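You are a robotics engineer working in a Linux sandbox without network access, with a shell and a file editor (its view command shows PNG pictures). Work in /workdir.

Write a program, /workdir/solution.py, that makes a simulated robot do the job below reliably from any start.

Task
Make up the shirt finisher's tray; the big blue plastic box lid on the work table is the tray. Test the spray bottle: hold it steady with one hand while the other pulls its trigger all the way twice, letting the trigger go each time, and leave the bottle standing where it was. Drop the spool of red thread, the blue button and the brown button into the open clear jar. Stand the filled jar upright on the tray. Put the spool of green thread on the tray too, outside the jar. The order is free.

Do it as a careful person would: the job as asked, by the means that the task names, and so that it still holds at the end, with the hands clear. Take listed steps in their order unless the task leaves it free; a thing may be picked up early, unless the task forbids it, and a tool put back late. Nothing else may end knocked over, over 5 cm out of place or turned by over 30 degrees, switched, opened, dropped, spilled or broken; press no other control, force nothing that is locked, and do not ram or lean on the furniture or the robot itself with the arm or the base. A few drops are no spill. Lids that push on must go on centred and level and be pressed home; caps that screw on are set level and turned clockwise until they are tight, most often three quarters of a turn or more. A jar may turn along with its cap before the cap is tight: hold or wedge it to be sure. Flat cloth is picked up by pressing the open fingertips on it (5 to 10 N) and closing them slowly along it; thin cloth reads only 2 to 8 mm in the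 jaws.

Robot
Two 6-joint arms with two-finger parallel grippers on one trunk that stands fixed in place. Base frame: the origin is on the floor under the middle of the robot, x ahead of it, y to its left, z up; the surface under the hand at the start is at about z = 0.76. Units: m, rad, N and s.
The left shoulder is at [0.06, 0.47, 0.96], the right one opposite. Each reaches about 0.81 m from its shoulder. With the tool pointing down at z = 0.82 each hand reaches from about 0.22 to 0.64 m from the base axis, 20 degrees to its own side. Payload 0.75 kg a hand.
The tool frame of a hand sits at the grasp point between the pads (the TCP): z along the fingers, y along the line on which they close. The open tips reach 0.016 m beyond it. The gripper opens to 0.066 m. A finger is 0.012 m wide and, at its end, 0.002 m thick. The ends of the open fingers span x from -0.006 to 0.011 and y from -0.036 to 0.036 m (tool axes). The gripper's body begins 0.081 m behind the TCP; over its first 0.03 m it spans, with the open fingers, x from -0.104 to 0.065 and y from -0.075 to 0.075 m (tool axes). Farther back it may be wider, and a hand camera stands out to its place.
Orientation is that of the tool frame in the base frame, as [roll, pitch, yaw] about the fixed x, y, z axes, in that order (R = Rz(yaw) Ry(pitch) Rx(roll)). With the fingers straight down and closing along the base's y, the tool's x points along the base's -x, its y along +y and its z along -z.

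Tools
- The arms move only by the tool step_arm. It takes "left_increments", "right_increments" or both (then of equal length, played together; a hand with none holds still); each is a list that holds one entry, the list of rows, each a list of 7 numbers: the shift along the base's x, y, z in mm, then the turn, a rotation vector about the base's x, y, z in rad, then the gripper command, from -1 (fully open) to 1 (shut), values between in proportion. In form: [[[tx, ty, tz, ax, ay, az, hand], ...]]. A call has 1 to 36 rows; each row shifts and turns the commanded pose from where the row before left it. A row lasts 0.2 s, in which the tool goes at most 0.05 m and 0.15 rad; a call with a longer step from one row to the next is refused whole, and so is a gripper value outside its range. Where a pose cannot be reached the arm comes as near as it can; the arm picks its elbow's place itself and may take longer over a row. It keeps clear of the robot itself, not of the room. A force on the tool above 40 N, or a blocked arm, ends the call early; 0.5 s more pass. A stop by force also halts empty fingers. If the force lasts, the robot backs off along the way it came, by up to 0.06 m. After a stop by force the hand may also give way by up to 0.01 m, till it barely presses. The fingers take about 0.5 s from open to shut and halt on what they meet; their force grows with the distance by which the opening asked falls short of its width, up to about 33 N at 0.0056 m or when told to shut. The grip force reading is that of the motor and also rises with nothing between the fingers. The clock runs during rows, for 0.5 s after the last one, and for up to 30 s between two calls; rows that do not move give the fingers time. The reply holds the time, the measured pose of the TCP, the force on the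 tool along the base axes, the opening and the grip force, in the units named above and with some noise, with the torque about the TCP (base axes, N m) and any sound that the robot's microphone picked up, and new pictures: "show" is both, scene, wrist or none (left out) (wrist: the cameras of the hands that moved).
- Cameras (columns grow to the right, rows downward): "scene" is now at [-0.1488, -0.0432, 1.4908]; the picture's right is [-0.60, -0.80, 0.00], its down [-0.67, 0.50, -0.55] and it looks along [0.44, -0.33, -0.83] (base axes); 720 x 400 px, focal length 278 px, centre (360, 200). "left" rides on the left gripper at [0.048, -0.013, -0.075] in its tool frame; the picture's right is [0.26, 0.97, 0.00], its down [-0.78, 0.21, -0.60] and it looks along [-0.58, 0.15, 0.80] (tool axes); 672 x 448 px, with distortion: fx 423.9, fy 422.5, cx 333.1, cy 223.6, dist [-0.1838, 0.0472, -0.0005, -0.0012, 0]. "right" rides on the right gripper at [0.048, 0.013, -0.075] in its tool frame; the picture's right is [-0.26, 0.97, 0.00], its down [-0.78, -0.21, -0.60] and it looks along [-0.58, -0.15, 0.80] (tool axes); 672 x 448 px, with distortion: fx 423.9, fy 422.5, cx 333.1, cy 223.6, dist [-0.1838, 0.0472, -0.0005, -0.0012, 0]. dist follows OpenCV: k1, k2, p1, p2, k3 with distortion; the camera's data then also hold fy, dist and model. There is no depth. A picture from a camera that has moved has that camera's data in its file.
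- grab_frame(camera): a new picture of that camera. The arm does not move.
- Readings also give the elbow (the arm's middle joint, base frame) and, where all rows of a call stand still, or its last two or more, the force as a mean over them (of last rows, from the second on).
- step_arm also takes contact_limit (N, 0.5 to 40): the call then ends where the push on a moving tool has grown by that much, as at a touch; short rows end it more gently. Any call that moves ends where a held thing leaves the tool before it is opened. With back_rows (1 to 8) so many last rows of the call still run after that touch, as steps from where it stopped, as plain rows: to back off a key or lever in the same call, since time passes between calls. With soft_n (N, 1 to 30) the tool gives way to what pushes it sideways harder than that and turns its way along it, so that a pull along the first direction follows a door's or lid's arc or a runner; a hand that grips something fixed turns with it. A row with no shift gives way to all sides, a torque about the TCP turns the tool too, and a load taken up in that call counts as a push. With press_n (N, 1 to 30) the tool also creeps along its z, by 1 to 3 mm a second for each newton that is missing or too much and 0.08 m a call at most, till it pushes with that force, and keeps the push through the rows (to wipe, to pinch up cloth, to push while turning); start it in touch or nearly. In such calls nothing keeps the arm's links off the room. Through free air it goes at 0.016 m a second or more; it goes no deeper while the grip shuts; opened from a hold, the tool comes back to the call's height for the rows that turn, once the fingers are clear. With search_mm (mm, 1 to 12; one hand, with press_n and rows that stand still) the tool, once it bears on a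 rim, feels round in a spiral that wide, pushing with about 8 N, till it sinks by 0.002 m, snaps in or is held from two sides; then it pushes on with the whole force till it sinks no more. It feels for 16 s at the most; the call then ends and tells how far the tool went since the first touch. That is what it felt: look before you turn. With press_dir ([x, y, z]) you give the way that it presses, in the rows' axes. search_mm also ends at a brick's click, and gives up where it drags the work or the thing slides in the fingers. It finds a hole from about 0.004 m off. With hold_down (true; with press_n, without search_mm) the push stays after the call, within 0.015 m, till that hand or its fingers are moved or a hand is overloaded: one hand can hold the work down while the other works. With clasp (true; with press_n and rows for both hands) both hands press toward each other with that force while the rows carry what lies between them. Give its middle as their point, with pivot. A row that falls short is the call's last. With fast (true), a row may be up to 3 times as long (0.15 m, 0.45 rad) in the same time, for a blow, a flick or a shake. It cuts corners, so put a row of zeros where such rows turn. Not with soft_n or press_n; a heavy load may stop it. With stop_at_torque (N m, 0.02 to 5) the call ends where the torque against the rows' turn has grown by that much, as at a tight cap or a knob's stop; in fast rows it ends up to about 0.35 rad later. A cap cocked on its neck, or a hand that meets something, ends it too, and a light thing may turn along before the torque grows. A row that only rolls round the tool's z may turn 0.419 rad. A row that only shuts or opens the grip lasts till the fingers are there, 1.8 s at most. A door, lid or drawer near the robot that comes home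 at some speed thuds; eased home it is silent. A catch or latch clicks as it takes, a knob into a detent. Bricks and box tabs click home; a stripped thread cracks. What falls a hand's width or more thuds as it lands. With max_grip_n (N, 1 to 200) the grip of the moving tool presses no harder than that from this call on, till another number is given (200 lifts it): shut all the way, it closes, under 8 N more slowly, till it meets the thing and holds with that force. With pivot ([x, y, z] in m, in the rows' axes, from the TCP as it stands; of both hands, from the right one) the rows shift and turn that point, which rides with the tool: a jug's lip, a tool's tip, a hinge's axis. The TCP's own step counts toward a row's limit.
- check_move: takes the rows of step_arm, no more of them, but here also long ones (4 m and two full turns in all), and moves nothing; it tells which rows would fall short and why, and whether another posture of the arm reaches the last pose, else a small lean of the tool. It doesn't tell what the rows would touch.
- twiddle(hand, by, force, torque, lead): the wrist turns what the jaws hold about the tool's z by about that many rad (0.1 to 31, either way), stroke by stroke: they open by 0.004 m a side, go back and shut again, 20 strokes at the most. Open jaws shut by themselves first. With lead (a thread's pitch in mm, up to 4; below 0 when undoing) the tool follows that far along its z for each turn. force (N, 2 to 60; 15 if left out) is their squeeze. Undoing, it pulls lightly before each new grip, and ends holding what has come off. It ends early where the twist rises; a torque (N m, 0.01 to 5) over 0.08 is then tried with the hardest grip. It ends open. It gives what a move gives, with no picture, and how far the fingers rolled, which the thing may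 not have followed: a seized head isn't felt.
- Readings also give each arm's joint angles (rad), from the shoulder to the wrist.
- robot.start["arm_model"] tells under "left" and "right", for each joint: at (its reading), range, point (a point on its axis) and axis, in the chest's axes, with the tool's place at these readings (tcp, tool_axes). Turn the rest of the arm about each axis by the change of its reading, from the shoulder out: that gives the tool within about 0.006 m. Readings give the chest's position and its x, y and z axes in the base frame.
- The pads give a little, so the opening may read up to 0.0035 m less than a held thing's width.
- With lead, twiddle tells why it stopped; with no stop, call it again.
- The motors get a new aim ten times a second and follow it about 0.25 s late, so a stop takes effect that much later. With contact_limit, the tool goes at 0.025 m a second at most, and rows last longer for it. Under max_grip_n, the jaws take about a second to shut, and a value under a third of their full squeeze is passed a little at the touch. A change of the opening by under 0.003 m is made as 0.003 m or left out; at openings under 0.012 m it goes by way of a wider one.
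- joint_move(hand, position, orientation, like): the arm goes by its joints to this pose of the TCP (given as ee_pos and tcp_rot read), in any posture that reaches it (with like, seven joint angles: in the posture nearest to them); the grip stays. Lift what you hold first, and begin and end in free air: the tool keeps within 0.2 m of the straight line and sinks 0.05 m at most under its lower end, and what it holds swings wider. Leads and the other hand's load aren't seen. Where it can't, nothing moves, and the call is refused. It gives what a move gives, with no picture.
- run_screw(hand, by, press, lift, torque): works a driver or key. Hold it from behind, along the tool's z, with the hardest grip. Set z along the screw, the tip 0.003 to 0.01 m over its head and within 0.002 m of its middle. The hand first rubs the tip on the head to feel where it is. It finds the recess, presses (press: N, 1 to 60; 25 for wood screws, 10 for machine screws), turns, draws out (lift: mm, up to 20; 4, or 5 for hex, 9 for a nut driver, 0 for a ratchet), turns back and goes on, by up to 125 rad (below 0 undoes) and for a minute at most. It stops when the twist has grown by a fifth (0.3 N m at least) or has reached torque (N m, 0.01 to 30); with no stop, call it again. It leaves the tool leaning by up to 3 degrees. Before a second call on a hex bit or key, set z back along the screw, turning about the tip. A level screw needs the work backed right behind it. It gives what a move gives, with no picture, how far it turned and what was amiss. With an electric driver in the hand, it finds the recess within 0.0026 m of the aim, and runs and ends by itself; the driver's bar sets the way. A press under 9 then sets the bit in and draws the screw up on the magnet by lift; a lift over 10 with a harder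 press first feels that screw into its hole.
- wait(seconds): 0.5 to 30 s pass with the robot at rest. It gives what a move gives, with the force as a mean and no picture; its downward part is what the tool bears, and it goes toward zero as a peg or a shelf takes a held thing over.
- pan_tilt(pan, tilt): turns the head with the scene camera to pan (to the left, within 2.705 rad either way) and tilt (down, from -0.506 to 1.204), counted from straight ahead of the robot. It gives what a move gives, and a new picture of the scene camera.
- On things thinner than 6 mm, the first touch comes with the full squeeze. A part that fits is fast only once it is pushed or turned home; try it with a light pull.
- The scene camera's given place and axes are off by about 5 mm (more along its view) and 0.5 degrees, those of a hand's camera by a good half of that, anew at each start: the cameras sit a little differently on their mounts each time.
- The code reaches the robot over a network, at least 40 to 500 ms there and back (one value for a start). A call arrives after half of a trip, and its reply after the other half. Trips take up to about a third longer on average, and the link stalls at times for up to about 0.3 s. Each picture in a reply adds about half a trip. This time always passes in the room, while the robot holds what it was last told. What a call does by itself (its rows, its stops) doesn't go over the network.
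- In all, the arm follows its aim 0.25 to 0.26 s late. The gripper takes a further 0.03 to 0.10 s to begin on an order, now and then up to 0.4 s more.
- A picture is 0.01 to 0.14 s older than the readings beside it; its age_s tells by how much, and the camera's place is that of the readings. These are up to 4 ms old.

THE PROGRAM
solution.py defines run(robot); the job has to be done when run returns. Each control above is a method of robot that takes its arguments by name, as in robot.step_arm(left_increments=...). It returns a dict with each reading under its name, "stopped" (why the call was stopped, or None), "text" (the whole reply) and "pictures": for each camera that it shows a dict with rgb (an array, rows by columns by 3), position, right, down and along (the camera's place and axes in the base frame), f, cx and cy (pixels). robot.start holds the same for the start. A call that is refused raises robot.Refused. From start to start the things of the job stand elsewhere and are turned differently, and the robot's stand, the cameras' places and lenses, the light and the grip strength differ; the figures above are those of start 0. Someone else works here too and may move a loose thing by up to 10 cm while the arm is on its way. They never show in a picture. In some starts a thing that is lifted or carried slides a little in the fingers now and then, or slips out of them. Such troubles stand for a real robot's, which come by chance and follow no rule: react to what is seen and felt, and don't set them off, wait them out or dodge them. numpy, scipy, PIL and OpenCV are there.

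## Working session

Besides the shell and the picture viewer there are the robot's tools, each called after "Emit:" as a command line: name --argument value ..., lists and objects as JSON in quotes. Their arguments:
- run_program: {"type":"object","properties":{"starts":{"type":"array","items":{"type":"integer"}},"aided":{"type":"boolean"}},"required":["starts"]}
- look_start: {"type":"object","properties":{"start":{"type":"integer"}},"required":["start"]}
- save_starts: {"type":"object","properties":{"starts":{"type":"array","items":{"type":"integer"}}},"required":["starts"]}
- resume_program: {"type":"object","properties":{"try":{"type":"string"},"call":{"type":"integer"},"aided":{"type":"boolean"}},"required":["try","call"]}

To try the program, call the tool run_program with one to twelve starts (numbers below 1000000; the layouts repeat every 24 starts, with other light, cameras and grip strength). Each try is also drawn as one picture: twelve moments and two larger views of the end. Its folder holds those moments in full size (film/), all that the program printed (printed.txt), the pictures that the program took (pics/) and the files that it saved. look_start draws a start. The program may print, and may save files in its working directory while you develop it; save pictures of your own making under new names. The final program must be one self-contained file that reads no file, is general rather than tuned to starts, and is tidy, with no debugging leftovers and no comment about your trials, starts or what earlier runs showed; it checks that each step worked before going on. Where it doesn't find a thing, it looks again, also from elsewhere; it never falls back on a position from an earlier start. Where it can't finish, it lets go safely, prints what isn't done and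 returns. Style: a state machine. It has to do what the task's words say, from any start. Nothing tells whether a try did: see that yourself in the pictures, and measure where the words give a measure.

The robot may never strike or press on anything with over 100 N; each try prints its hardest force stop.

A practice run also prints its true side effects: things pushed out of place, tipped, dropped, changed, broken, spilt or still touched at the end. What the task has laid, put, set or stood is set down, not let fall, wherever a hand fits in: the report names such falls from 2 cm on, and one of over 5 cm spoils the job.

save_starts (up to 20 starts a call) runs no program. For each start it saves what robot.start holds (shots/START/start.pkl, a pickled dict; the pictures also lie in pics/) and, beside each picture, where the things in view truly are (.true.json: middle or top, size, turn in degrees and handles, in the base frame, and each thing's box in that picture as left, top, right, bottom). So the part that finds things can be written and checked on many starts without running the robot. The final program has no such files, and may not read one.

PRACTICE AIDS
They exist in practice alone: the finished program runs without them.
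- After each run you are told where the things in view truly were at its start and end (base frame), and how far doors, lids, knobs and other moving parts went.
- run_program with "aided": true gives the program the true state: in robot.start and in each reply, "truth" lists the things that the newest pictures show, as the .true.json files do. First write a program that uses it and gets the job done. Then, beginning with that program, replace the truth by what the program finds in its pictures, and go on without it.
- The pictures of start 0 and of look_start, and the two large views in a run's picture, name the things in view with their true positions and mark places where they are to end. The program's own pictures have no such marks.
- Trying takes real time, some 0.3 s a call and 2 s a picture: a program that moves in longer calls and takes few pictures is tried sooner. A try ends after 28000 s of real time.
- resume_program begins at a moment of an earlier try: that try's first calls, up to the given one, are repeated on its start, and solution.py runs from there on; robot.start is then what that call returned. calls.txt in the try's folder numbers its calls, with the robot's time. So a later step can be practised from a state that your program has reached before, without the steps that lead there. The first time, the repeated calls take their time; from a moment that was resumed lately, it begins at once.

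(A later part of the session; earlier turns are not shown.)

View /workdir/dev/m.png

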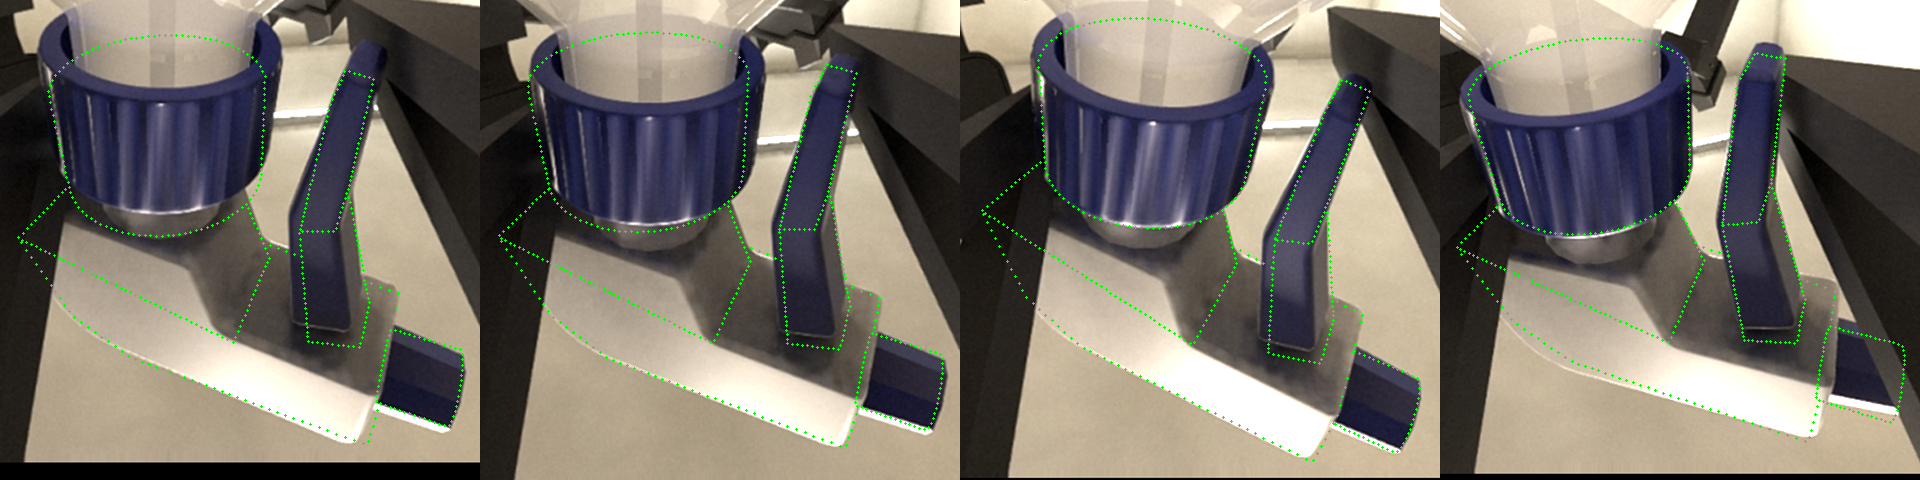

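```bash
cd /workdir; cat dev/p/1_base.py dev/p/2_arm.py
```

```text
"""Makes up the shirt finisher's tray and tests the spray bottle.

The hands first photograph the table. These pictures calibrate both arms and show where the
things are. A state machine then does one part of the job after the other, looking again before
every grasp and checking every result. Units are m, rad and N, in the base frame.
"""
import collections
import contextlib
import copy
import itertools

import cv2
import numpy as np
from scipy.optimize import least_squares, minimize
from scipy.sparse.csgraph import dijkstra
from scipy.spatial.distance import cdist
from scipy.spatial.transform import Rotation

TABLE = 0.76
UP = np.array([0.0, 0.0, 1.0])
LEVEL = np.eye(3)[:2]


class Failure(Exception):
    """A step did not work."""


# ---------------------------------------------------------------- geometry

def unit(v):
    v = np.asarray(v, float)
    return v / np.maximum(np.linalg.norm(v, axis=-1, keepdims=True), 1e-12)


def heading(angle):
    """Level unit vectors at these angles from the x axis."""
    return np.stack([np.cos(angle), np.sin(angle), np.zeros_like(angle)], -1)


def spin(axis, angle):
    """Rotation matrices about the x (0), y (1) or z (2) axis."""
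    angle = np.asarray(angle, float)
    i, j = (axis + 1) % 3, (axis + 2) % 3
    m = np.zeros(angle.shape + (3, 3))
    m[..., axis, axis] = 1
    m[..., i, i] = m[..., j, j] = np.cos(angle)
    m[..., j, i] = np.sin(angle)
    m[..., i, j] = -np.sin(angle)
    return m


def rotation_vector(matrix):
    return Rotation.from_matrix(matrix).as_rotvec()


def pointing(yaw, tilt):
    """Tool axes with a level closing line; the fingers lean by tilt from straight down toward yaw."""
    return spin(2, yaw) @ spin(1, np.pi - np.asarray(tilt, float))


def yaw_of(axes):
    return np.arctan2(-axes[..., 0, 1], axes[..., 1, 1])


def combinations(*values):
    """Every combination of the values, as one flat array for each argument."""
    return [a.ravel() for a in np.meshgrid(*values, indexing="ij")]


# ---------------------------------------------------------------- the arms' shape

SHOULDER = {"left": np.array([0.06, 0.47, 0.96]), "right": np.array([0.06, -0.47, 0.96])}
MIRROR = {"left": -1.0, "right": 1.0}
UPPER_ARM, FOREARM, HAND = np.array([0.05955, 0.0, 0.3]), 0.3, 0.2
JOINT_LOW = np.array([-2.9, -1.6, 0.6, -2.9, -1.7, -2.9])
JOINT_HIGH = np.array([2.9, 1.15, 2.85, 2.9, 2.05, 2.9])
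STRAIGHT_WRIST = 0.3            # a wrist that is bent by less than this is nearly singular
FULL_GAP = 0.066
TIP = np.array([0.0036, 0.0, 0.0158])   # middle of the fingers' ends, in the tool frame
TIP_HALF_WIDTH = 0.0047
NO_LOAD = np.zeros((0, 3))

# Spheres (x, y, z, radius) that fill a finger, y counted from its pad, and the gripper's body.
FINGER = 1e-3 * np.array([
    [1, 1.5, 13.3, 2.5], [6.3, 1.5, 13.3, 2.5], [0, 3.5, 6, 4], [6.5, 3.5, 6, 4],
    [0, 5.5, -4, 5.5], [7, 5.5, -4, 5.5], [-1, 8, -16, 8], [8, 8, -16, 8],
    [-2, 11, -32, 11], [9, 11, -32, 11], [-2, 14, -52, 14], [16, 14, -52, 14],
    [-2, 15, -72, 15], [16, 15, -72, 15]])
BODY = 1e-3 * np.array(
    [[x, y, -98, 20] for x in (-10, 14) for y in (-58, -29, 0, 29, 58)]
    + [[-78, -10, -108, 30], [-78, 10, -108, 30], [-45, 0, -118, 27], [48, -13, -86, 22],
       [48, 13, -86, 22], [0, 0, -130, 42], [0, 0, -165, 38], [0, 0, -200, 42]])


def links(side, q):
    """Elbow, wrist, TCP and tool axes for joint angles q."""
    axes = spin(2, q[..., 0]) @ spin(1, q[..., 1])
    elbow = SHOULDER[side] + axes @ UPPER_ARM
    axes = axes @ spin(1, q[..., 2])
    wrist = elbow + FOREARM * axes[..., 2]
    axes = axes @ spin(2, q[..., 3]) @ spin(1, q[..., 4]) @ spin(2, q[..., 5])
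    return elbow, wrist, wrist + HAND * axes[..., 2], axes


def forward(side, q):
    return links(side, q)[2:]


def inverse(side, position, axes, bend):
    """Joint angles for tool poses, with the wrist bent to the side of bend; NaN if out of reach."""
    d = position - HAND * axes[..., 2] - SHOULDER[side]
    out = np.hypot(d[..., 0], d[..., 1])
    upper, crook = np.linalg.norm(UPPER_ARM), np.arctan2(UPPER_ARM[0], UPPER_ARM[2])
    cosine = (out ** 2 + d[..., 2] ** 2 - upper ** 2 - FOREARM ** 2) / (2 * upper * FOREARM)
    fold = np.arccos(np.clip(cosine, -1, 1))
    waist = np.arctan2(d[..., 1], d[..., 0])
    lift = np.arctan2(out, d[..., 2]) - np.arctan2(FOREARM * np.sin(fold), upper + FOREARM * cosine)
    m = np.swapaxes(spin(2, waist) @ spin(1, lift + fold), -1, -2) @ axes
    q = np.stack([waist, lift - crook, fold + crook,
                  np.arctan2(bend * m[..., 1, 2], bend * m[..., 0, 2]),
                  bend * np.arccos(np.clip(m[..., 2, 2], -1, 1)),
                  np.arctan2(bend * m[..., 2, 1], -bend * m[..., 2, 0])], -1)
    good = ((q > JOINT_LOW) & (q < JOINT_HIGH)).all(-1) & (np.abs(q[..., 4]) > STRAIGHT_WRIST)
    return np.where(good[..., None], q, np.nan)


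def reachable(q):
    return np.isfinite(q[..., 0])


def arm_spheres(side, q, gap, load=NO_LOAD):
    """Centres and radii of spheres that fill the arm: first its load, then the fingers, then the rest."""
    finger = FINGER + [0, gap / 2, 0, 0]
    hand = np.vstack([np.c_[load, np.zeros(len(load))], finger, finger * [1, -1, 1, 1], BODY])
    elbow, wrist, tcp, axes = links(side, q)
    centres = [tcp[..., None, :] + hand[:, :3] @ np.swapaxes(axes, -1, -2),
               wrist[..., None, :] + np.linspace(0.17, 1, 6)[:, None] * (elbow - wrist)[..., None, :]]
    return np.concatenate(centres, -2), np.r_[hand[:, 3], np.full(5, 0.042), 0.055]


# ---------------------------------------------------------------- obstacles and routes

def block(centre, z, half=(0.0, 0.0), corner=0.0, yaw=0.0, skin=0.0):
    """An upright block from z[0] to z[1], grown by corner sideways and by skin all round."""
    return [centre[0], centre[1], z[0], z[1], half[0], half[1], corner, yaw, skin]


def distances(points, blocks):
    """Signed distance of each point to the nearest of the blocks."""
    x, y, low, high, half_x, half_y, corner, yaw, skin = np.array(blocks, np.float32).T
    points = points.astype(np.float32)
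    dx, dy, z = points[..., :1] - x, points[..., 1:2] - y, points[..., 2:]
    a = np.abs(dx * np.cos(yaw) + dy * np.sin(yaw)) - half_x
    b = np.abs(dy * np.cos(yaw) - dx * np.sin(yaw)) - half_y

    def join(u, v):
        return np.sqrt(np.maximum(u, 0) ** 2 + np.maximum(v, 0) ** 2) + np.minimum(np.maximum(u, v), 0)

    return (join(join(a, b) - corner, np.maximum(low - z, z - high)) - skin).min(-1)


def shortest_route(nodes, tolls, weights, passable):
    """The numbers of the nodes on a short chain of passable legs, or None. It leads from the first node
    to one of the goals, which are the next nodes; tolls adds a cost to each goal."""
    cost = cdist(nodes * weights, nodes * weights) + 0.01
    cost[cost > np.sort(cost, axis=1)[:, min(16, len(nodes) - 1), None]] = 0
    known = {}

    def free(a, b):
        if (a, b) not in known:
            known[a, b] = passable(nodes[a], nodes[b])
        return known[a, b]

    for _ in range(150):
        length, before = dijkstra(cost, directed=False, indices=0, return_predecessors=True)
        chain = [1 + np.argmin(length[1:1 + len(tolls)] + tolls)]
        if not np.isfinite(length[chain[0]]):
            return None
        while chain[0] != 0:
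            chain.insert(0, before[chain[0]])
        blocked = [leg for leg in zip(chain, chain[1:]) if not free(*leg)]
        for a, b in blocked:
            cost[a, b] = cost[b, a] = 0
        if not blocked:
            route = [0]
            while route[-1] != chain[-1]:
                route.append(next(node for node in reversed(chain) if free(route[-1], node)))
            return route
    return None


def between(a, b, count):
    return a + np.linspace(0, 1, int(count) + 1)[:, None] * (b - a)


def eased(count):
    """Shares of a move for so many rows, starting and ending gently."""
    share = np.linspace(0, 1, int(count) + 1)[1:]
    return share - 0.1 * np.sin(2 * np.pi * share)


# ---------------------------------------------------------------- moving an arm

class Arm:
    """One arm. Joint angles are true ones: the readings plus the calibrated offsets."""

    def __init__(self, robot, side):
        self.robot, self.side, self.partner = robot, side, None
        self.errors = np.zeros(12)          # joint offsets, then the camera's shift and turn on its mount
        self.opening = FULL_GAP             # as commanded
        self.load, self.carried = NO_LOAD, None
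        self.drift = np.zeros(6)            # which way each joint last ran, from -1 to 1
        self.bias = np.zeros(6)
        self.read(robot.start)
        self.rejoin()
        first = View(robot.start["pictures"][side], self)
        self.stated_mount, self.frame = first.mount, first.filled

    def read(self, reply):
        q, mirror = reply[self.side + "_joint angles"], MIRROR[self.side]
        self.reading = np.array([mirror * q[0], q[1], q[3], mirror * q[4], q[5], mirror * q[6]])
        self.gap = reply[self.side + "_finger_gap"]
        self.force = np.array(reply.get(self.side + "_mean force") or reply[self.side + "_ft_force"])

    @property
    def q(self):
        return self.reading + self.errors[:6]

    @property
    def pose(self):
        return forward(self.side, self.q)

    @property
    def mount(self):
        return corrected(self.stated_mount, self.errors)

    def solve(self, position, axes):
        return inverse(self.side, position, axes, np.sign(self.q[4]))

    def call(self, control, **arguments):
        try:
            reply = getattr(self.robot, control)(**arguments)
        except self.robot.Refused as refusal:
            raise Failure(f"a move of the {self.side} arm was refused: {refusal}") from None
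        self.read(reply)
        self.partner.read(reply)
        return reply

    def lag(self, q):
        """How far the command has to lead the joints to make up for their load and friction."""
        elbow, wrist, tcp, _ = links(self.side, q)
        torque = (7.9 * elbow + 8.9 * wrist + 2.3 * tcp - 19.1 * SHOULDER[self.side]) @ heading(q[0])
        sag = np.array([0, -3.0 * torque, -7, 0, 0, 0])
        friction = np.array([3, 5 + 1.5 * abs(torque), 7.5, 3.5, 4.5, 3])
        return 1e-3 * (sag + friction * self.drift)

    def rejoin(self):
        """Takes up the command again where a stop or a press has left the arm."""
        self.target, self.bias, self.exact = self.q, np.zeros(6), False
        self.sent = self.command(self.q)

    def halt(self, reason):
        """Takes note of a stop, which may set the commands of both arms to where they are."""
        self.rejoin()
        self.partner.exact = False
        if "is now the measured one" in reason:
            self.partner.rejoin()
            for arm in (self, self.partner):
                arm.sent = forward(arm.side, arm.reading)

    def command(self, q):
        return forward(self.side, q - self.errors[:6] + self.lag(q) + self.bias)

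    def row(self, q):
        self.drift = np.clip(self.drift + (q - self.target) / 0.002, -1, 1)
        self.target = q
        position, axes = self.command(q)
        shift, turn = position - self.sent[0], rotation_vector(axes @ self.sent[1].T)
        self.sent = position, axes
        return [*map(float, 1000 * shift), *map(float, turn), float(np.clip(1 - 2 * self.opening / FULL_GAP, -1, 1))]

    def follow(self, path, **options):
        """Plays one row for each set of joint angles. Tells whether an asked-for touch ended it."""
        for first in range(0, len(path), 36):
            before = self.sent
            rows = [self.row(q) for q in path[first:first + 36]]
            try:
                reply = self.call("step_arm", **{self.side + "_increments": [rows]}, **options)
            except Failure:
                self.sent, self.target = before, self.q
                raise
            if reply["stopped"]:
                self.halt(reply["stopped"])
                if "as much as was asked" in reply["stopped"]:
                    return True
                raise Failure(f"the {self.side} arm {reply['stopped']}")
            if "press_n" in options:
                self.rejoin()
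        return False

    def leap(self, q):
        """Goes by the joints, which is the way through a straight wrist."""
        position, axes = self.command(q)
        mirror = MIRROR[self.side]
        like = [mirror * q[0], q[1], 0, q[2], mirror * q[3], q[4], mirror * q[5]]
        reply = self.call("joint_move", hand=self.side, position=position.tolist(), like=list(map(float, like)),
                          orientation=Rotation.from_matrix(axes).as_euler("xyz").tolist())
        self.sent, self.target, self.exact = (position, axes), q, True
        if reply["stopped"]:
            self.halt(reply["stopped"])
            raise Failure(f"the {self.side} arm {reply['stopped']}")

    def relax(self):
        """Drops all corrections and, if the command is known only roughly, sets it anew."""
        self.bias = np.zeros(6)
        if not self.exact:
            self.leap(self.q)

    def swing(self, q):
        """Moves on a straight line in joint space."""
        start = self.target
        positions, axes = forward(self.side, between(start, q, 20))
        way = np.linalg.norm(np.diff(positions, axis=0), axis=1).max()
        turn = np.linalg.norm(rotation_vector(axes[1:] @ np.swapaxes(axes[:-1], 1, 2)), axis=1).max()
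        pace = 0.75 if self.carried else 1.0
        count = 2 + 20 * max(way / 0.024, turn / 0.08, np.abs(q - start).max() / 20 / 0.1) / pace
        path = start + eased(count)[:, None] * (q - start)
        straight = np.flatnonzero(np.abs(path[:, 4]) < 0.8 * STRAIGHT_WRIST)
        if len(straight):
            self.follow(path[:straight[0]])
            self.leap(path[min(straight[-1] + 1, len(path) - 1)])
            path = path[straight[-1] + 2:]
        self.follow(path)
        if np.abs(self.q - q).max() > 0.12:
            self.rejoin()
            raise Failure(f"the {self.side} arm did not get where it was sent")

    def slide(self, position, axes=None, step=0.008, **options):
        """Moves the tool on a straight line. Tells whether an asked-for touch ended the move."""
        start, start_axes = forward(self.side, self.target)
        turn = np.zeros(3) if axes is None else rotation_vector(axes @ start_axes.T)
        share = eased(1.5 + max(np.linalg.norm(position - start) / step, np.linalg.norm(turn) / 0.05))[:, None]
        path = self.solve(start + share * (position - start),
                          Rotation.from_rotvec(share * turn).as_matrix() @ start_axes)
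        if not reachable(path).all() or np.abs(np.diff(np.vstack([self.target, path]), axis=0)).max() > 0.5:
            raise Failure(f"the {self.side} arm cannot move straight to {np.round(position, 3)}")
        return self.follow(path, **options)

    def settle(self, tolerance=0.0015):
        """Corrects the command until the tool has come to its target."""
        goal = self.target
        for _ in range(5):
            if np.linalg.norm(self.pose[0] - forward(self.side, goal)[0]) < tolerance:
                return
            error = np.clip(goal - self.q, -0.03, 0.03)
            self.drift = np.clip(self.drift + np.sign(error) * np.maximum(np.abs(error) - 0.001, 0) / 0.004, -1, 1)
            self.bias = np.clip(self.bias + 0.7 * error, -0.05, 0.05)
            self.follow([goal, goal])

    def touch_down(self):
        """Lowers the tool until it, or what it holds, rests on something."""
        for _ in range(6):
            height = self.pose[0][2]
            self.follow([self.target] * 8, press_n=4, press_dir=[0, 0, -1])
            if height - self.pose[0][2] < 0.001:
                return
        raise Failure(f"the {self.side} hand found nothing to rest on")

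    def open(self, gap=FULL_GAP, steps=1):
        self.load, self.carried = NO_LOAD, None
        for self.opening in np.linspace(self.gap, min(gap, FULL_GAP), steps + 1)[1:]:
            self.follow([self.target])

    def shut(self, force):
        self.opening = 0.0
        self.follow([self.target] * 8, max_grip_n=force)

    def photograph(self, mask_partner=True):
        return View(self.robot.grab_frame(camera=self.side)["pictures"][self.side], self, mask_partner)
```

```bash
cd /workdir; cat dev/p/3_view.py dev/p/4_things.py
```

```text
# ---------------------------------------------------------------- pictures and calibration

FOCAL, SIZE = 423.0, (780, 490)         # of the pictures, once they are rid of distortion
CENTRE = np.array(SIZE) / 2
FINGER_APEX = np.array([[0.0083, -0.0335, 0.0155], [0.0083, 0.0335, 0.0155]])
# Corners of the two convex parts of a finger, y counted from its pad.
FINGER_OUTLINE = [1e-3 * np.array(corners) for corners in (
    [[9, -1, 17], [-2, -1, 17], [9, 3, 17], [-2, 3, 17], [21, -1, -45], [-16, -1, -45], [21, 27, -45], [-16, 27, -45],
     [-22, -1, -70], [-22, 27, -70]],
    [[20, -1, -36], [20, 27, -36], [28, -1, -45], [28, 27, -45], [32, -1, -60], [32, 27, -60],
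     [-16, -1, -60], [-16, 27, -60]])]


class View:
    """A hand camera's picture, with the camera's calibrated place."""

    def __init__(self, picture, arm, mask_partner=False):
        self.arm, self.reading, self.gap, self.load = arm, arm.reading, arm.gap, arm.load
        tcp, axes = forward(arm.side, arm.reading)
        u, _, v = np.linalg.svd(np.column_stack([picture[key] for key in ("right", "down", "along")]))
        self.mount = (np.array(picture["position"]) - tcp) @ axes, axes.T @ u @ v
        lens = np.array([[picture["f"], 0, picture["cx"]], [0, picture.get("fy", picture["f"]), picture["cy"]], [0, 0, 1]])
        ideal = np.array([[FOCAL, 0, CENTRE[0]], [0, FOCAL, CENTRE[1]], [0, 0, 1]])
        maps = cv2.initUndistortRectifyMap(lens, np.array(picture.get("dist", [0] * 5), float), None, ideal,
                                           SIZE, cv2.CV_32FC1)
        raw = np.ascontiguousarray(picture["rgb"], np.uint8)
        self.rgb = cv2.remap(raw, *maps, cv2.INTER_CUBIC, borderMode=cv2.BORDER_REPLICATE)
        self.filled = cv2.erode(cv2.remap(np.ones(raw.shape[:2], np.uint8), *maps, cv2.INTER_NEAREST), np.ones((5, 5)),
                                borderValue=0)
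        self.other_arm = mask_partner and arm_spheres(arm.partner.side, arm.partner.q, arm.partner.gap)
        self.maps = {}
        self.renew()

    def camera(self, errors):
        """Place and axes of the camera, in the tool frame and in the base frame, for these errors."""
        place, turned = corrected(self.mount, errors)
        tcp, axes = forward(self.arm.side, self.reading + errors[:6])
        return (place, turned), (tcp + axes @ place, axes @ turned)

    def renew(self):
        """Applies the arm's calibration and marks the pixels that the robot itself leaves free."""
        in_tool, (self.position, self.axes) = self.camera(self.arm.errors)
        self.free = hand_window(self.filled, in_tool, self.gap, self.load)
        if self.other_arm:
            for centre, radius in zip((self.other_arm[0] - self.position) @ self.axes, self.other_arm[1]):
                if centre[2] > max(radius, 0.6 * np.hypot(*centre[:2])):
                    pixel = CENTRE + FOCAL * centre[:2] / centre[2]
                    size = FOCAL * radius * np.linalg.norm(centre) / centre[2] ** 2
                    cv2.circle(self.free, pixel.astype(int).tolist(), int(size), 0, -1)

    def unmasked(self):
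        """The same view, with the fingers and their load not masked out."""
        view = copy.copy(self)
        view.free = self.filled
        return view

    def project(self, points):
        return project(points, self.position, self.axes)


def corrected(mount, errors):
    return mount[0] + errors[6:9], Rotation.from_rotvec(errors[9:]).as_matrix() @ mount[1]


def hand_window(frame, mount, gap, load):
    """The frame without the pixels that the fingers and their load cover."""
    free = frame.copy()
    parts = [(part + [0, gap / 2, 0]) * [1, sign, 1] for part in FINGER_OUTLINE for sign in (-1, 1)]
    for part in filter(len, parts + [load]):
        cv2.fillConvexPoly(free, cv2.convexHull(project(part, *mount).astype(np.int32)), 0)
    return cv2.erode(free, np.ones((5, 5)))


def project(points, position, axes):
    local = (points - position) @ axes
    return CENTRE + FOCAL * local[..., :2] / np.maximum(local[..., 2:], 0.005)


def sample(image, pixels):
    pixels = pixels.astype(np.float32)
    return cv2.remap(image, pixels[..., 0], pixels[..., 1], cv2.INTER_LINEAR)


def rays(pixels):
    flat = (np.asarray(pixels, float) - CENTRE) / FOCAL
    return unit(np.concatenate([flat, np.ones_like(flat[..., :1])], -1))


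def finger_apexes(views):
    """Pixels of the open fingers' outermost corners: they stay dark in all pictures of one hand."""
    bright = np.sort([view.rgb.max(2) for view in views], axis=0)[-2]
    expected = project(FINGER_APEX, *views[0].mount)
    dark = (cv2.GaussianBlur(bright, (0, 0), 1) < 0.5 * (40 + np.median(bright[:100]))).astype(np.uint8)
    dark = cv2.morphologyEx(dark, cv2.MORPH_OPEN, np.ones((3, 3)))
    pixels = np.argwhere(dark)[:, ::-1]
    found = []
    for apex, other in (expected, expected[::-1]):
        near = pixels[np.linalg.norm(pixels - apex, axis=1) < 70]
        if not len(near):
            return None
        found.append(near[np.argmax(near @ [0.5 * np.sign(other[0] - apex[0]), -1])])
    return np.array(found, float)


def features(view):
    """Distinct spots of the picture as laid flat on the table: their places, rays and descriptions."""
    x, y = np.arange(0.1, 0.95, 0.001), np.arange(-0.7, 0.6, 0.001)
    grid = np.column_stack(combinations(x, y, TABLE + 0.02)).reshape(len(x), len(y), 3)
    pixels = view.project(grid)
    flat = sample(cv2.cvtColor(view.rgb, cv2.COLOR_RGB2GRAY), pixels)
    mask = sample(view.free, pixels) * (np.linalg.norm(grid - view.position, axis=2) < 0.75)
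    sift = cv2.SIFT_create(1500, contrastThreshold=0.008, enable_precise_upscale=True)
    points = {point.pt: point for point in sift.detect(flat, cv2.erode(mask, np.ones((9, 9))))}
    if len(points) < 10:
        return None
    for point in points.values():
        point.angle = 0
    points, words = sift.compute(flat, list(points.values()))
    places = grid[0, 0] + 0.001 * np.array([[point.pt[1], point.pt[0], 0] for point in points])
    return places, rays(view.project(places)), np.sqrt(words / words.sum(1, keepdims=True))


def match_features(views):
    """Pairs of rays to the same spot: the two views' numbers and the two directions."""
    found = [(k, *some) for k, some in enumerate(map(features, views)) if some]
    pairs = []
    for (i, places_i, rays_i, words_i), (j, places_j, rays_j, words_j) in itertools.combinations(found, 2):
        if np.linalg.norm(views[i].position - views[j].position) > 0.03:
            likeness = words_i @ words_j.T * (cdist(places_i, places_j) < 0.08)
            best = likeness.argmax(1)
            second, first = np.sqrt(np.maximum(2 - 2 * np.partition(likeness, -2, axis=1)[:, -2:], 0)).T
            good = np.flatnonzero((first < np.minimum(0.8 * second, 0.45)) & (likeness.argmax(0)[best] == np.arange(len(best))))
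            pairs += [(i, j, *rays_i[k], *rays_j[best[k]]) for k in good[np.argsort(first[good] / second[good])[:40]]]
    pairs = np.reshape(pairs, (-1, 8))
    return pairs[:, 0].astype(int), pairs[:, 1].astype(int), pairs[:, 2:5], pairs[:, 5:]


def calibrate(arms, views, matches, marks=()):
    """Fits the joint offsets and camera mounts so that all pictures agree; returns how many matches do.

    marks holds, for spots of known height, that height and the (view, pixel) sightings.
    """
    spread = np.tile([0.02, 0.007, 0.007, 0.03, 0.03, 0.03] + [0.004] * 3 + [0.004] * 3, (len(arms), 1))
    own = [[view for view in views if view.arm is arm and view.gap > FULL_GAP - 0.001] for arm in arms]
    apexes = [finger_apexes(some) if len(some) > 2 else None for some in own]
    first, second, first_rays, second_rays = matches

    def misses(x):
        errors = dict(zip(arms, x.reshape(spread.shape) * spread))
        cameras = {view: view.camera(errors[view.arm]) for view in views}
        positions, axes = (np.array([cameras[view][1][k] for view in views]) for k in (0, 1))
        a = np.einsum("nij,nj->ni", axes[first], first_rays)
        b = np.einsum("nij,nj->ni", axes[second], second_rays)
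        baseline = unit(positions[second] - positions[first])
        across_a, across_b = np.cross(baseline, a), np.cross(baseline, b)
        epipolar = FOCAL * (across_a * b).sum(1) / np.sqrt((across_a ** 2 + across_b ** 2).sum(1) + 1e-9)
        rest = [np.zeros(0)]
        for some, apex in zip(own, apexes):
            if apex is not None:
                rest.append((project(FINGER_APEX, *cameras[some[0]][0]) - apex).ravel())
        for z, sightings in marks:
            spots = []
            for view, pixel in sightings:
                position, turned = cameras[view][1]
                direction = turned @ rays(pixel)
                spots.append((position + direction * (z - position[2]) / direction[2])[:2])
            rest.append(2000 * (spots - np.mean(spots, axis=0)).ravel())
        return epipolar, np.concatenate(rest)

    x = (np.array([arm.errors for arm in arms]) / spread).ravel()
    for scale in (7, 4, 2.5, 1.5, 1) if marks else (30, 20, 12, 7, 4, 2.5, 1.5, 1, 1):
        epipolar, rest = misses(x)
        weights = 0.7 / scale / (1 + (epipolar / scale) ** 2)
        rest_weights = 1 / np.sqrt(1 + (rest / (2 * scale)) ** 2)

        def residuals(trial):
            epipolar, rest = misses(trial)
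            return np.r_[weights * epipolar, rest_weights * rest, trial]

        x = least_squares(residuals, x, max_nfev=3).x
    for arm, errors in zip(arms, x.reshape(spread.shape) * spread):
        arm.target = arm.target + (errors - arm.errors)[:6]
        arm.errors = errors
    for view in views:
        view.renew()
    return int((np.abs(misses(x)[0]) < 1).sum())


# ---------------------------------------------------------------- the things and how they are found

TRAY_HALF, TRAY_CORNER, TRAY_TOP, TRAY_FLOOR = np.array([0.14, 0.18]), 0.05, 0.023, 0.019
SPOOL_HEIGHT, SPOOL_RADIUS, JAR_HEIGHT = 0.043, 0.014, 0.132
TRIGGER_PIVOT, TRIGGER_TRAVEL = np.array([0.0345, 0, 0.233]), np.radians(20)


def lathe(*rings):
    """Corners of a round part, from (height, radius) pairs in mm."""
    circle = heading(np.linspace(0, 2 * np.pi, 32, endpoint=False))
    return 1e-3 * np.vstack([radius * circle + height * UP for height, radius in rings])


def slab(width, *corners):
    """Corners of a flat part, from its width and its (x, z) outline in mm."""
    return 1e-3 * np.array([[x, y, z] for x, z in corners for y in (-width / 2, width / 2)])


def spool(thread, flange, thickness):
    top = 1000 * SPOOL_HEIGHT
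    return [(lathe((0, 14), (thickness, 14)), flange), (lathe((thickness, 12), (top - thickness, 12)), thread),
            (lathe((top - thickness, 14), (top, 14)), flange)]


def tray_slab():
    corners = lathe((1, 1000 * TRAY_CORNER), (1000 * TRAY_TOP, 1000 * TRAY_CORNER))
    return corners + np.sign(corners + 1e-9) * np.r_[TRAY_HALF - TRAY_CORNER, 0]


# Convex parts of each thing, with their colours. The spray bottle's nozzle points along its x.
SHAPES = {
    "tray": [(tray_slab(), "blue")],
    "bottle": [(lathe((0, 32), (100, 34), (130, 34), (155, 30), (163, 28), (171, 22), (178, 17)), "clear"),
               (lathe((185, 18), (204, 18)), "navy"),
               (slab(23.5, (-30, 222), (-21, 243), (-7, 251.5), (46, 251.5), (46, 233), (10, 233)), "plain"),
               (slab(23.5, (-30, 222), (-23, 218), (12, 218), (18, 233)), "plain"),
               (lathe((46, 7.2), (59, 7.2))[:, ::-1] + 0.2415 * UP, "navy"),
               (slab(11, (31, 233), (41, 233), (42, 205), (36, 205)), "navy"),
               (slab(11, (36, 205), (42, 205), (50, 184), (46, 182)), "navy")],
    "jar": [(lathe((0, 31), (6, 35), (101, 35), (104, 24)), "clear"),
            (lathe((104, 22.5), (133, 24)), "clear"), (lathe((133, 23.5)), "clear")],
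    "red spool": spool("red", "plain", 2),
    "green spool": spool("green", "wood", 6),
    "blue button": [(lathe((2, 11), (3.5, 11)), "blue")],
    "brown button": [(lathe((2, 11), (3.5, 11)), "brown")],
}
NAMES = list(SHAPES)
SHAPES["sprayer"] = SHAPES["bottle"][1:]
# The colour that gives each thing away, its height and the width of its patch.
TELLTALES = {"tray": ("blue", 0.02, 0.28), "bottle": ("navy", 0.194, 0.034),
             "red spool": ("red", 0.018, 0.022), "green spool": ("green", 0.018, 0.022),
             "blue button": ("blue", 0.003, 0.02), "brown button": ("brown", 0.003, 0.02)}
# Edge strength and share of the right colour from which on a thing counts as seen.
LEAST_MATCH = {"tray": (1.15, 0.1), "bottle": (0.78, 0.2), "sprayer": (0.7, 0.3), "jar": (0.7, 0.0),
               "spool": (0.8, 0.1), "button": (1.0, 0.1)}


class Thing:
    """A thing of the job: place is the spot under its middle, on what it stands on."""

    def __init__(self, name, place, yaw=0.0, lying=False):
        self.name, self.place, self.yaw, self.lying = name, np.array(place, float), yaw, lying
        self.kind = name.split()[-1]
        self.reach = {"tray": 0.18, "bottle": 0.06, "jar": 0.035}.get(self.kind, 0.02)
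        self.height = max(corners[:, 2].max() for corners, _ in SHAPES[name])
        self.match = self.edge = self.colour = self.shown = 0.0

    def moved(self, shift=(0, 0, 0), turn=0.0):
        return Thing(self.name, self.place + shift, self.yaw + turn, self.lying)

    def parts(self):
        axes, origin = spin(2, self.yaw), self.place
        if self.lying:
            axes = axes @ spin(1, np.pi / 2)
            origin = origin + SPOOL_RADIUS * UP - SPOOL_HEIGHT / 2 * axes[:, 2]
        return [(origin + corners @ axes.T, colour) for corners, colour in SHAPES[self.name]]

    def blocks(self):
        def part(low, high, radius, half=(0, 0), ahead=0.0):
            return block(self.place + ahead * heading(self.yaw), self.place[2] + np.array([low, high]), half, radius, self.yaw)

        if self.kind == "tray":
            return [part(0, TRAY_TOP, TRAY_CORNER, TRAY_HALF - TRAY_CORNER)]
        if self.kind == "bottle":
            return [part(0, 0.13, 0.035), part(0.13, 0.168, 0.032), part(0.168, 0.22, 0.02),
                    part(0.216, 0.252, 0.011, (0.036, 0), 0.014), part(0.181, 0.22, 0.007, (0.003, 0), 0.041)]
        if self.kind == "jar":
            return [part(0, 0.103, 0.035), part(0.103, JAR_HEIGHT, 0.0235)]
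        if self.kind == "button":
            return [part(0, 0.004, 0.011)]
        if self.lying:
            return [part(0, 2 * SPOOL_RADIUS, 0, (SPOOL_HEIGHT / 2, SPOOL_RADIUS))]
        return [part(0, SPOOL_HEIGHT, SPOOL_RADIUS)]


class Sprayer(Thing):
    """The top of the spray bottle, nodding by an angle and with its trigger pulled by another."""

    def __init__(self, place, yaw, pull=0.0, nod=0.0):
        super().__init__("sprayer", place, yaw)
        self.pull, self.nod = pull, nod

    def moved(self, shift=(0, 0, 0), turn=0.0):
        return Sprayer(self.place + shift, self.yaw + turn, self.pull, self.nod)

    def parts(self):
        axes, angles = spin(2, self.yaw), self.nod + self.pull * np.array([0, 0, 0, 0, 1, 1])
        return [(self.place + (TRIGGER_PIVOT + (corners - TRIGGER_PIVOT) @ spin(1, angle).T) @ axes.T, colour)
                for (corners, colour), angle in zip(SHAPES["sprayer"], angles)]


def ramp(value, low, high):
    return np.clip((value - low) / (high - low), 0, 1)


def colour_map(view, colour):
    """How much each pixel has of this colour, from 0 to 1."""
    if colour not in view.maps:
        red, green, blue = np.moveaxis(np.log(cv2.GaussianBlur(view.rgb, (0, 0), 0.8).astype(np.float32) + 8), 2, 0)
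        warm, yellow = red - green, green - blue
        view.maps[colour] = {
            "blue": lambda: ramp(-warm - yellow, 0.2, 0.55) * ramp(-warm, 0.03, 0.15),
            "navy": lambda: ramp(-yellow, 0.2, 0.45) * ramp(-warm / np.maximum(-yellow, 0.1), 0.5, 0.3),
            "red": lambda: ramp(warm, 0.35, 0.7) * ramp(yellow, 0.35, 0.15),
            "green": lambda: ramp(-warm, 0.03, 0.2) * ramp(yellow, 0.15, 0.4),
            "wood": lambda: ramp(warm, 0.05, 0.15) * ramp(yellow, 0.2, 0.35),
            "brown": lambda: ramp(warm, 0.12, 0.28) * ramp(yellow, 0.05, 0.15) * ramp(green, 5.1, 4.8),
        }[colour]()
    return view.maps[colour]


def slope_map(view, blur):
    """The products xx, xy and yy of the picture's slopes, averaged over the colours."""
    if blur not in view.maps:
        smooth = cv2.GaussianBlur(view.rgb.astype(np.float32), (0, 0), blur)
        x, y = (cv2.Sobel(smooth, cv2.CV_32F, *order, scale=blur / 8) for order in ((1, 0), (0, 1)))
        view.maps[blur] = np.dstack([(x * x).mean(2), (x * y).mean(2), (y * y).mean(2)])
    return view.maps[blur]


def outline(thing, view, others=(), spacing=4.0):
    """Spots on the edges that the view should show, the edges' outward normals and their parts' colours."""
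    parts = [(corners, colour, True) for corners, colour in thing.parts()]
    parts += [(*part, False) for other in others for part in other.parts()]
    parts.sort(key=lambda part: np.linalg.norm(part[0].mean(0) - view.position))
    spots, normals, colours, covers = [np.zeros((0, 3))], [np.zeros((0, 2))], [], []
    for corners, colour, wanted in parts:
        if ((corners - view.position) @ view.axes[:, 2]).min() < 0.02:
            continue
        pixels = view.project(corners)
        hull = cv2.convexHull(pixels.astype(np.float32), returnPoints=False).ravel()
        sides = pixels[np.roll(hull, -1)] - pixels[hull]
        outward = unit(sides[:, ::-1] * [1, -1])
        if wanted:
            lengths = np.linalg.norm(sides, axis=1)
            at = np.linspace(0, lengths.sum(), int(np.clip(lengths.sum() / spacing, 8, 120)), endpoint=False)
            side = np.searchsorted(np.cumsum(lengths), at, side="right")
            share = 1 - (np.cumsum(lengths)[side] - at) / lengths[side]
            edge = corners[hull[side]] + share[:, None] * (corners[np.roll(hull, -1)[side]] - corners[hull[side]])
            inner = view.project(edge) - 1.5 * outward[side]
            seen = np.ones(len(edge), bool)
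            for cover_normals, cover_levels in covers:
                seen &= (inner @ cover_normals.T > cover_levels).any(1)
            spots.append(edge[seen])
            normals.append(outward[side][seen])
            colours += [colour] * seen.sum()
        if colour != "clear" or not wanted:
            covers.append((outward, (outward * pixels[hull]).sum(1)))
    return np.vstack(spots), np.vstack(normals), np.array(colours)


def agreement(thing, view, steps, others=(), blur=0.9, spacing=4.0):
    """For each step (x, y, z, turn) of the thing: how many of its edge spots are in sight, how strong the
    picture's edges are there, how many should and do have their part's colour, and which share is in sight."""
    spots, normals, colours = outline(thing, view, others, spacing)
    sums = np.zeros((5, len(steps)))
    if not len(spots):
        return sums
    arms = spots - thing.place
    moved = spots + steps[:, None, :3] + steps[:, 3, None, None] * np.cross(UP, arms)
    pixels = view.project(moved)
    free = sample(view.free, pixels)
    xx, xy, yy = np.moveaxis(sample(slope_map(view, blur), pixels), 2, 0)
    across = xx * normals[:, 0] ** 2 + 2 * xy * normals[:, 0] * normals[:, 1] + yy * normals[:, 1] ** 2
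    edge = np.sqrt(np.maximum(across, 0)) - np.sqrt(np.maximum(xx + yy - across, 0))
    sums[0], sums[1] = free.sum(1), (free * np.sign(edge) * np.log1p(np.abs(edge) / 1.5)).sum(1)
    sums[4] = free.mean(1)
    for colour in set(colours) - {"clear", "plain"}:
        some = colours == colour
        sums[2] += free[:, some].sum(1)
        sums[3] += (free[:, some] * sample(colour_map(view, colour), pixels[:, some] - 2.2 * normals[some])).sum(1)
    return sums


def align(thing, views, span, count, others=(), turn=0.0, blur=0.9, spacing=4.0, plane=LEVEL):
    """The thing at the best of count by count places within span (and of some turns within turn)."""
    offsets = np.linspace(-span, span, count)
    a, b, turns = combinations(offsets, offsets, np.linspace(-turn, turn, 7) if turn else [0.0])
    steps = np.c_[np.c_[a, b] @ plane, turns]
    seen, edges, due, coloured, shown = sum(agreement(thing, view, steps, others, blur, spacing) for view in views)
    edge, colour = edges / (seen + 10), coloured / (due + 5)
    best = np.argmax(edge + colour)
    found = thing.moved(steps[best, :3], turns[best])
    found.edge, found.colour, found.shown = edge[best], colour[best], shown[best]
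    found.match = (found.edge + found.colour) * min(found.shown, 1.0)
    return found


def refine(thing, views, span, others=(), plane=LEVEL):
    """The thing at its best place near the given one, in the plane of two directions."""
    pixel = min(np.linalg.norm(view.position - thing.place) for view in views) / FOCAL
    turning = thing.lying or thing.kind in ("bottle", "tray")
    while span > 0.4 * pixel:
        step = max(min(span / 4, 3 * pixel), span / 12)
        turn = 1.5 * span / thing.reach if turning else 0.0
        thing = align(thing, views, span, 2 * int(np.ceil(span / step)) + 1, others, turn,
                      blur=2.0 if step > 1.5 * pixel else 0.9, plane=plane)
        span = min(span / 2.5, 1.3 * step)
    return thing


def fit_sprayer(guess, view):
    """The sprayer, with the angle of its trigger, that agrees best with a picture from close by."""
    def sprayer(x):
        return Sprayer(guess.place + 0.002 * x[:3], guess.yaw + 0.06 * x[3], guess.pull + 0.04 * x[5], 0.02 * x[4])

    def misfit(x, blur):
        seen, edges, due, coloured, _ = agreement(sprayer(x), view, np.zeros((1, 4)), (), blur, 6.0)[:, 0]
        return 0.002 * x[:5] @ x[:5] - edges / (seen + 10) - coloured / (due + 5)

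    x = np.zeros(6)
    for blur in (4.0, 2.5, 1.5):
        x = min((np.r_[x[:5], pull] for pull in np.arange(-5, 2.1, 0.25)), key=lambda trial: misfit(trial, blur))
        simplex = np.vstack([x, x + np.eye(6) * blur / 3])
        x = minimize(misfit, x, (blur,), "Nelder-Mead", options={"initial_simplex": simplex, "maxfev": 250}).x
    return sprayer(x)


def colour_peaks(name, views, low, high, count):
    """The places between low and high where the views best agree on a patch of the thing's colour."""
    colour, height, width = TELLTALES[name]
    cell = min(0.01, width / 8)
    x, y = (np.arange(a - width, b + width, cell) for a, b in zip(low, high))
    grid = np.column_stack(combinations(x, y, TABLE + height)).reshape(len(x), len(y), 3)
    total, seen = np.zeros((2, len(x), len(y)), np.float32)
    for view in views:
        pixels = view.project(grid)
        free = sample(view.free, pixels)
        total += free * sample(colour_map(view, colour), pixels)
        seen += free
    if name == "tray":
        score = cv2.blur((total - 0.35 * seen) / (seen + 0.2), (2 * TRAY_HALF[::-1] / cell).astype(int).tolist())
    else:
        share = total / (seen + 0.5)
        score = cv2.GaussianBlur(share, (0, 0), 0.3 * width / cell) - cv2.GaussianBlur(share, (0, 0), width / cell)
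    inside = ((grid[..., :2] >= low) & (grid[..., :2] <= high)).all(-1)
    peaks = (score == cv2.dilate(score, np.ones((7, 7)))) & (score > 0.03) & inside
    return [np.r_[spot[:2], TABLE] for spot in grid[peaks][np.argsort(-score[peaks])[:count]]]


def tray_overhang(tray, place):
    """How far a place lies outside of the tray's edge (inside: below zero)."""
    return float(distances(np.r_[place[:2], TABLE], [np.r_[tray.blocks()[0][:2], -1, 2, tray.blocks()[0][4:]]]))


def convincing(thing):
    edge, colour = LEAST_MATCH[thing.kind]
    return thing.edge >= edge and thing.colour >= colour


def in_sight(thing, view, others=()):
    """The share of the thing's edges that the view shows."""
    return agreement(thing, view, np.zeros((1, 4)), others)[0, 0] / max(len(outline(thing, view)[0]), 1)


def search(name, views, low, high, known):
    """The thing's likeliest pose between low and high, or None. known holds the other things."""
    others = [thing for thing in known.values() if thing.name not in (name, "tray")]
    if name == "jar":
        places = np.column_stack(combinations(*(np.arange(a + 0.02, b + 0.02, 0.04) for a, b in zip(low, high)), TABLE))
        span, count = 0.02, 11
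    elif name == "tray":
        places, span, count = colour_peaks(name, views, low, high, 2), 0.04, 13
    elif name == "bottle":
        places, span, count = colour_peaks(name, views, low, high, 4), 0.025, 13
    else:
        places, span, count = colour_peaks(name, views, low, high, 3), 0.01, 7
    poses = {"bottle": [(yaw, False) for yaw in np.arange(16) * np.pi / 8],
             "tray": [(yaw, False) for yaw in np.arange(-4, 4) * np.pi / 8],
             "spool": [(0.0, False)] + [(yaw, True) for yaw in np.arange(8) * np.pi / 8]}
    guesses = []
    for place in places:
        if name != "tray" and "tray" in known and tray_overhang(known["tray"], place) < -0.01:
            place = place + TRAY_FLOOR * UP
        near = [view for view in views if np.abs(view.project(place + 0.05 * UP) - CENTRE).max() < 450]
        for yaw, lying in poses.get(name.split()[-1], [(0.0, False)]) if near else []:
            guesses.append(align(Thing(name, place, yaw, lying), near, span, count, turn=0.17 * (name in poses),
                                 blur=2.0, spacing=8.0))
    if name != "tray":
        guesses = [guess for guess in guesses
                   if all(np.linalg.norm((guess.place - other.place)[:2]) > 0.8 * min(other.reach + guess.reach, 0.07) - 0.016
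                          for other in others)]
    guesses.sort(key=lambda guess: -guess.match)
    found = [refine(guess, views, span / 2, others) for guess in guesses[:4]]
    least_shown = {"jar": 1.3, "tray": 0.6}.get(name, 0.9)
    found = [thing for thing in found if convincing(thing) and thing.shown > least_shown]
    return max(found, key=lambda thing: thing.match, default=None)


def landmarks(things, views):
    """The tops of the buttons, the standing spools and the bottle: their heights and where each view shows them."""
    marks = []
    for thing in things:
        height = {"button": 0.003, "spool": 0.7 * SPOOL_HEIGHT, "bottle": 0.22}.get(thing.kind)
        if height and not thing.lying:
            others = [other for other in things if other is not thing and other.name != "tray"]
            mark = Sprayer(thing.place, thing.yaw) if thing.kind == "bottle" else thing
            seen = [(view, refine(mark, [view], 0.012, others)) for view in views if in_sight(mark, view, others) > 0.85]
            sightings = [(view, view.project(found.place + height * UP)) for view, found in seen if convincing(found)]
            if len(sightings) > 2:
                marks.append((thing.place[2] + height, sightings))
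    return marks
```

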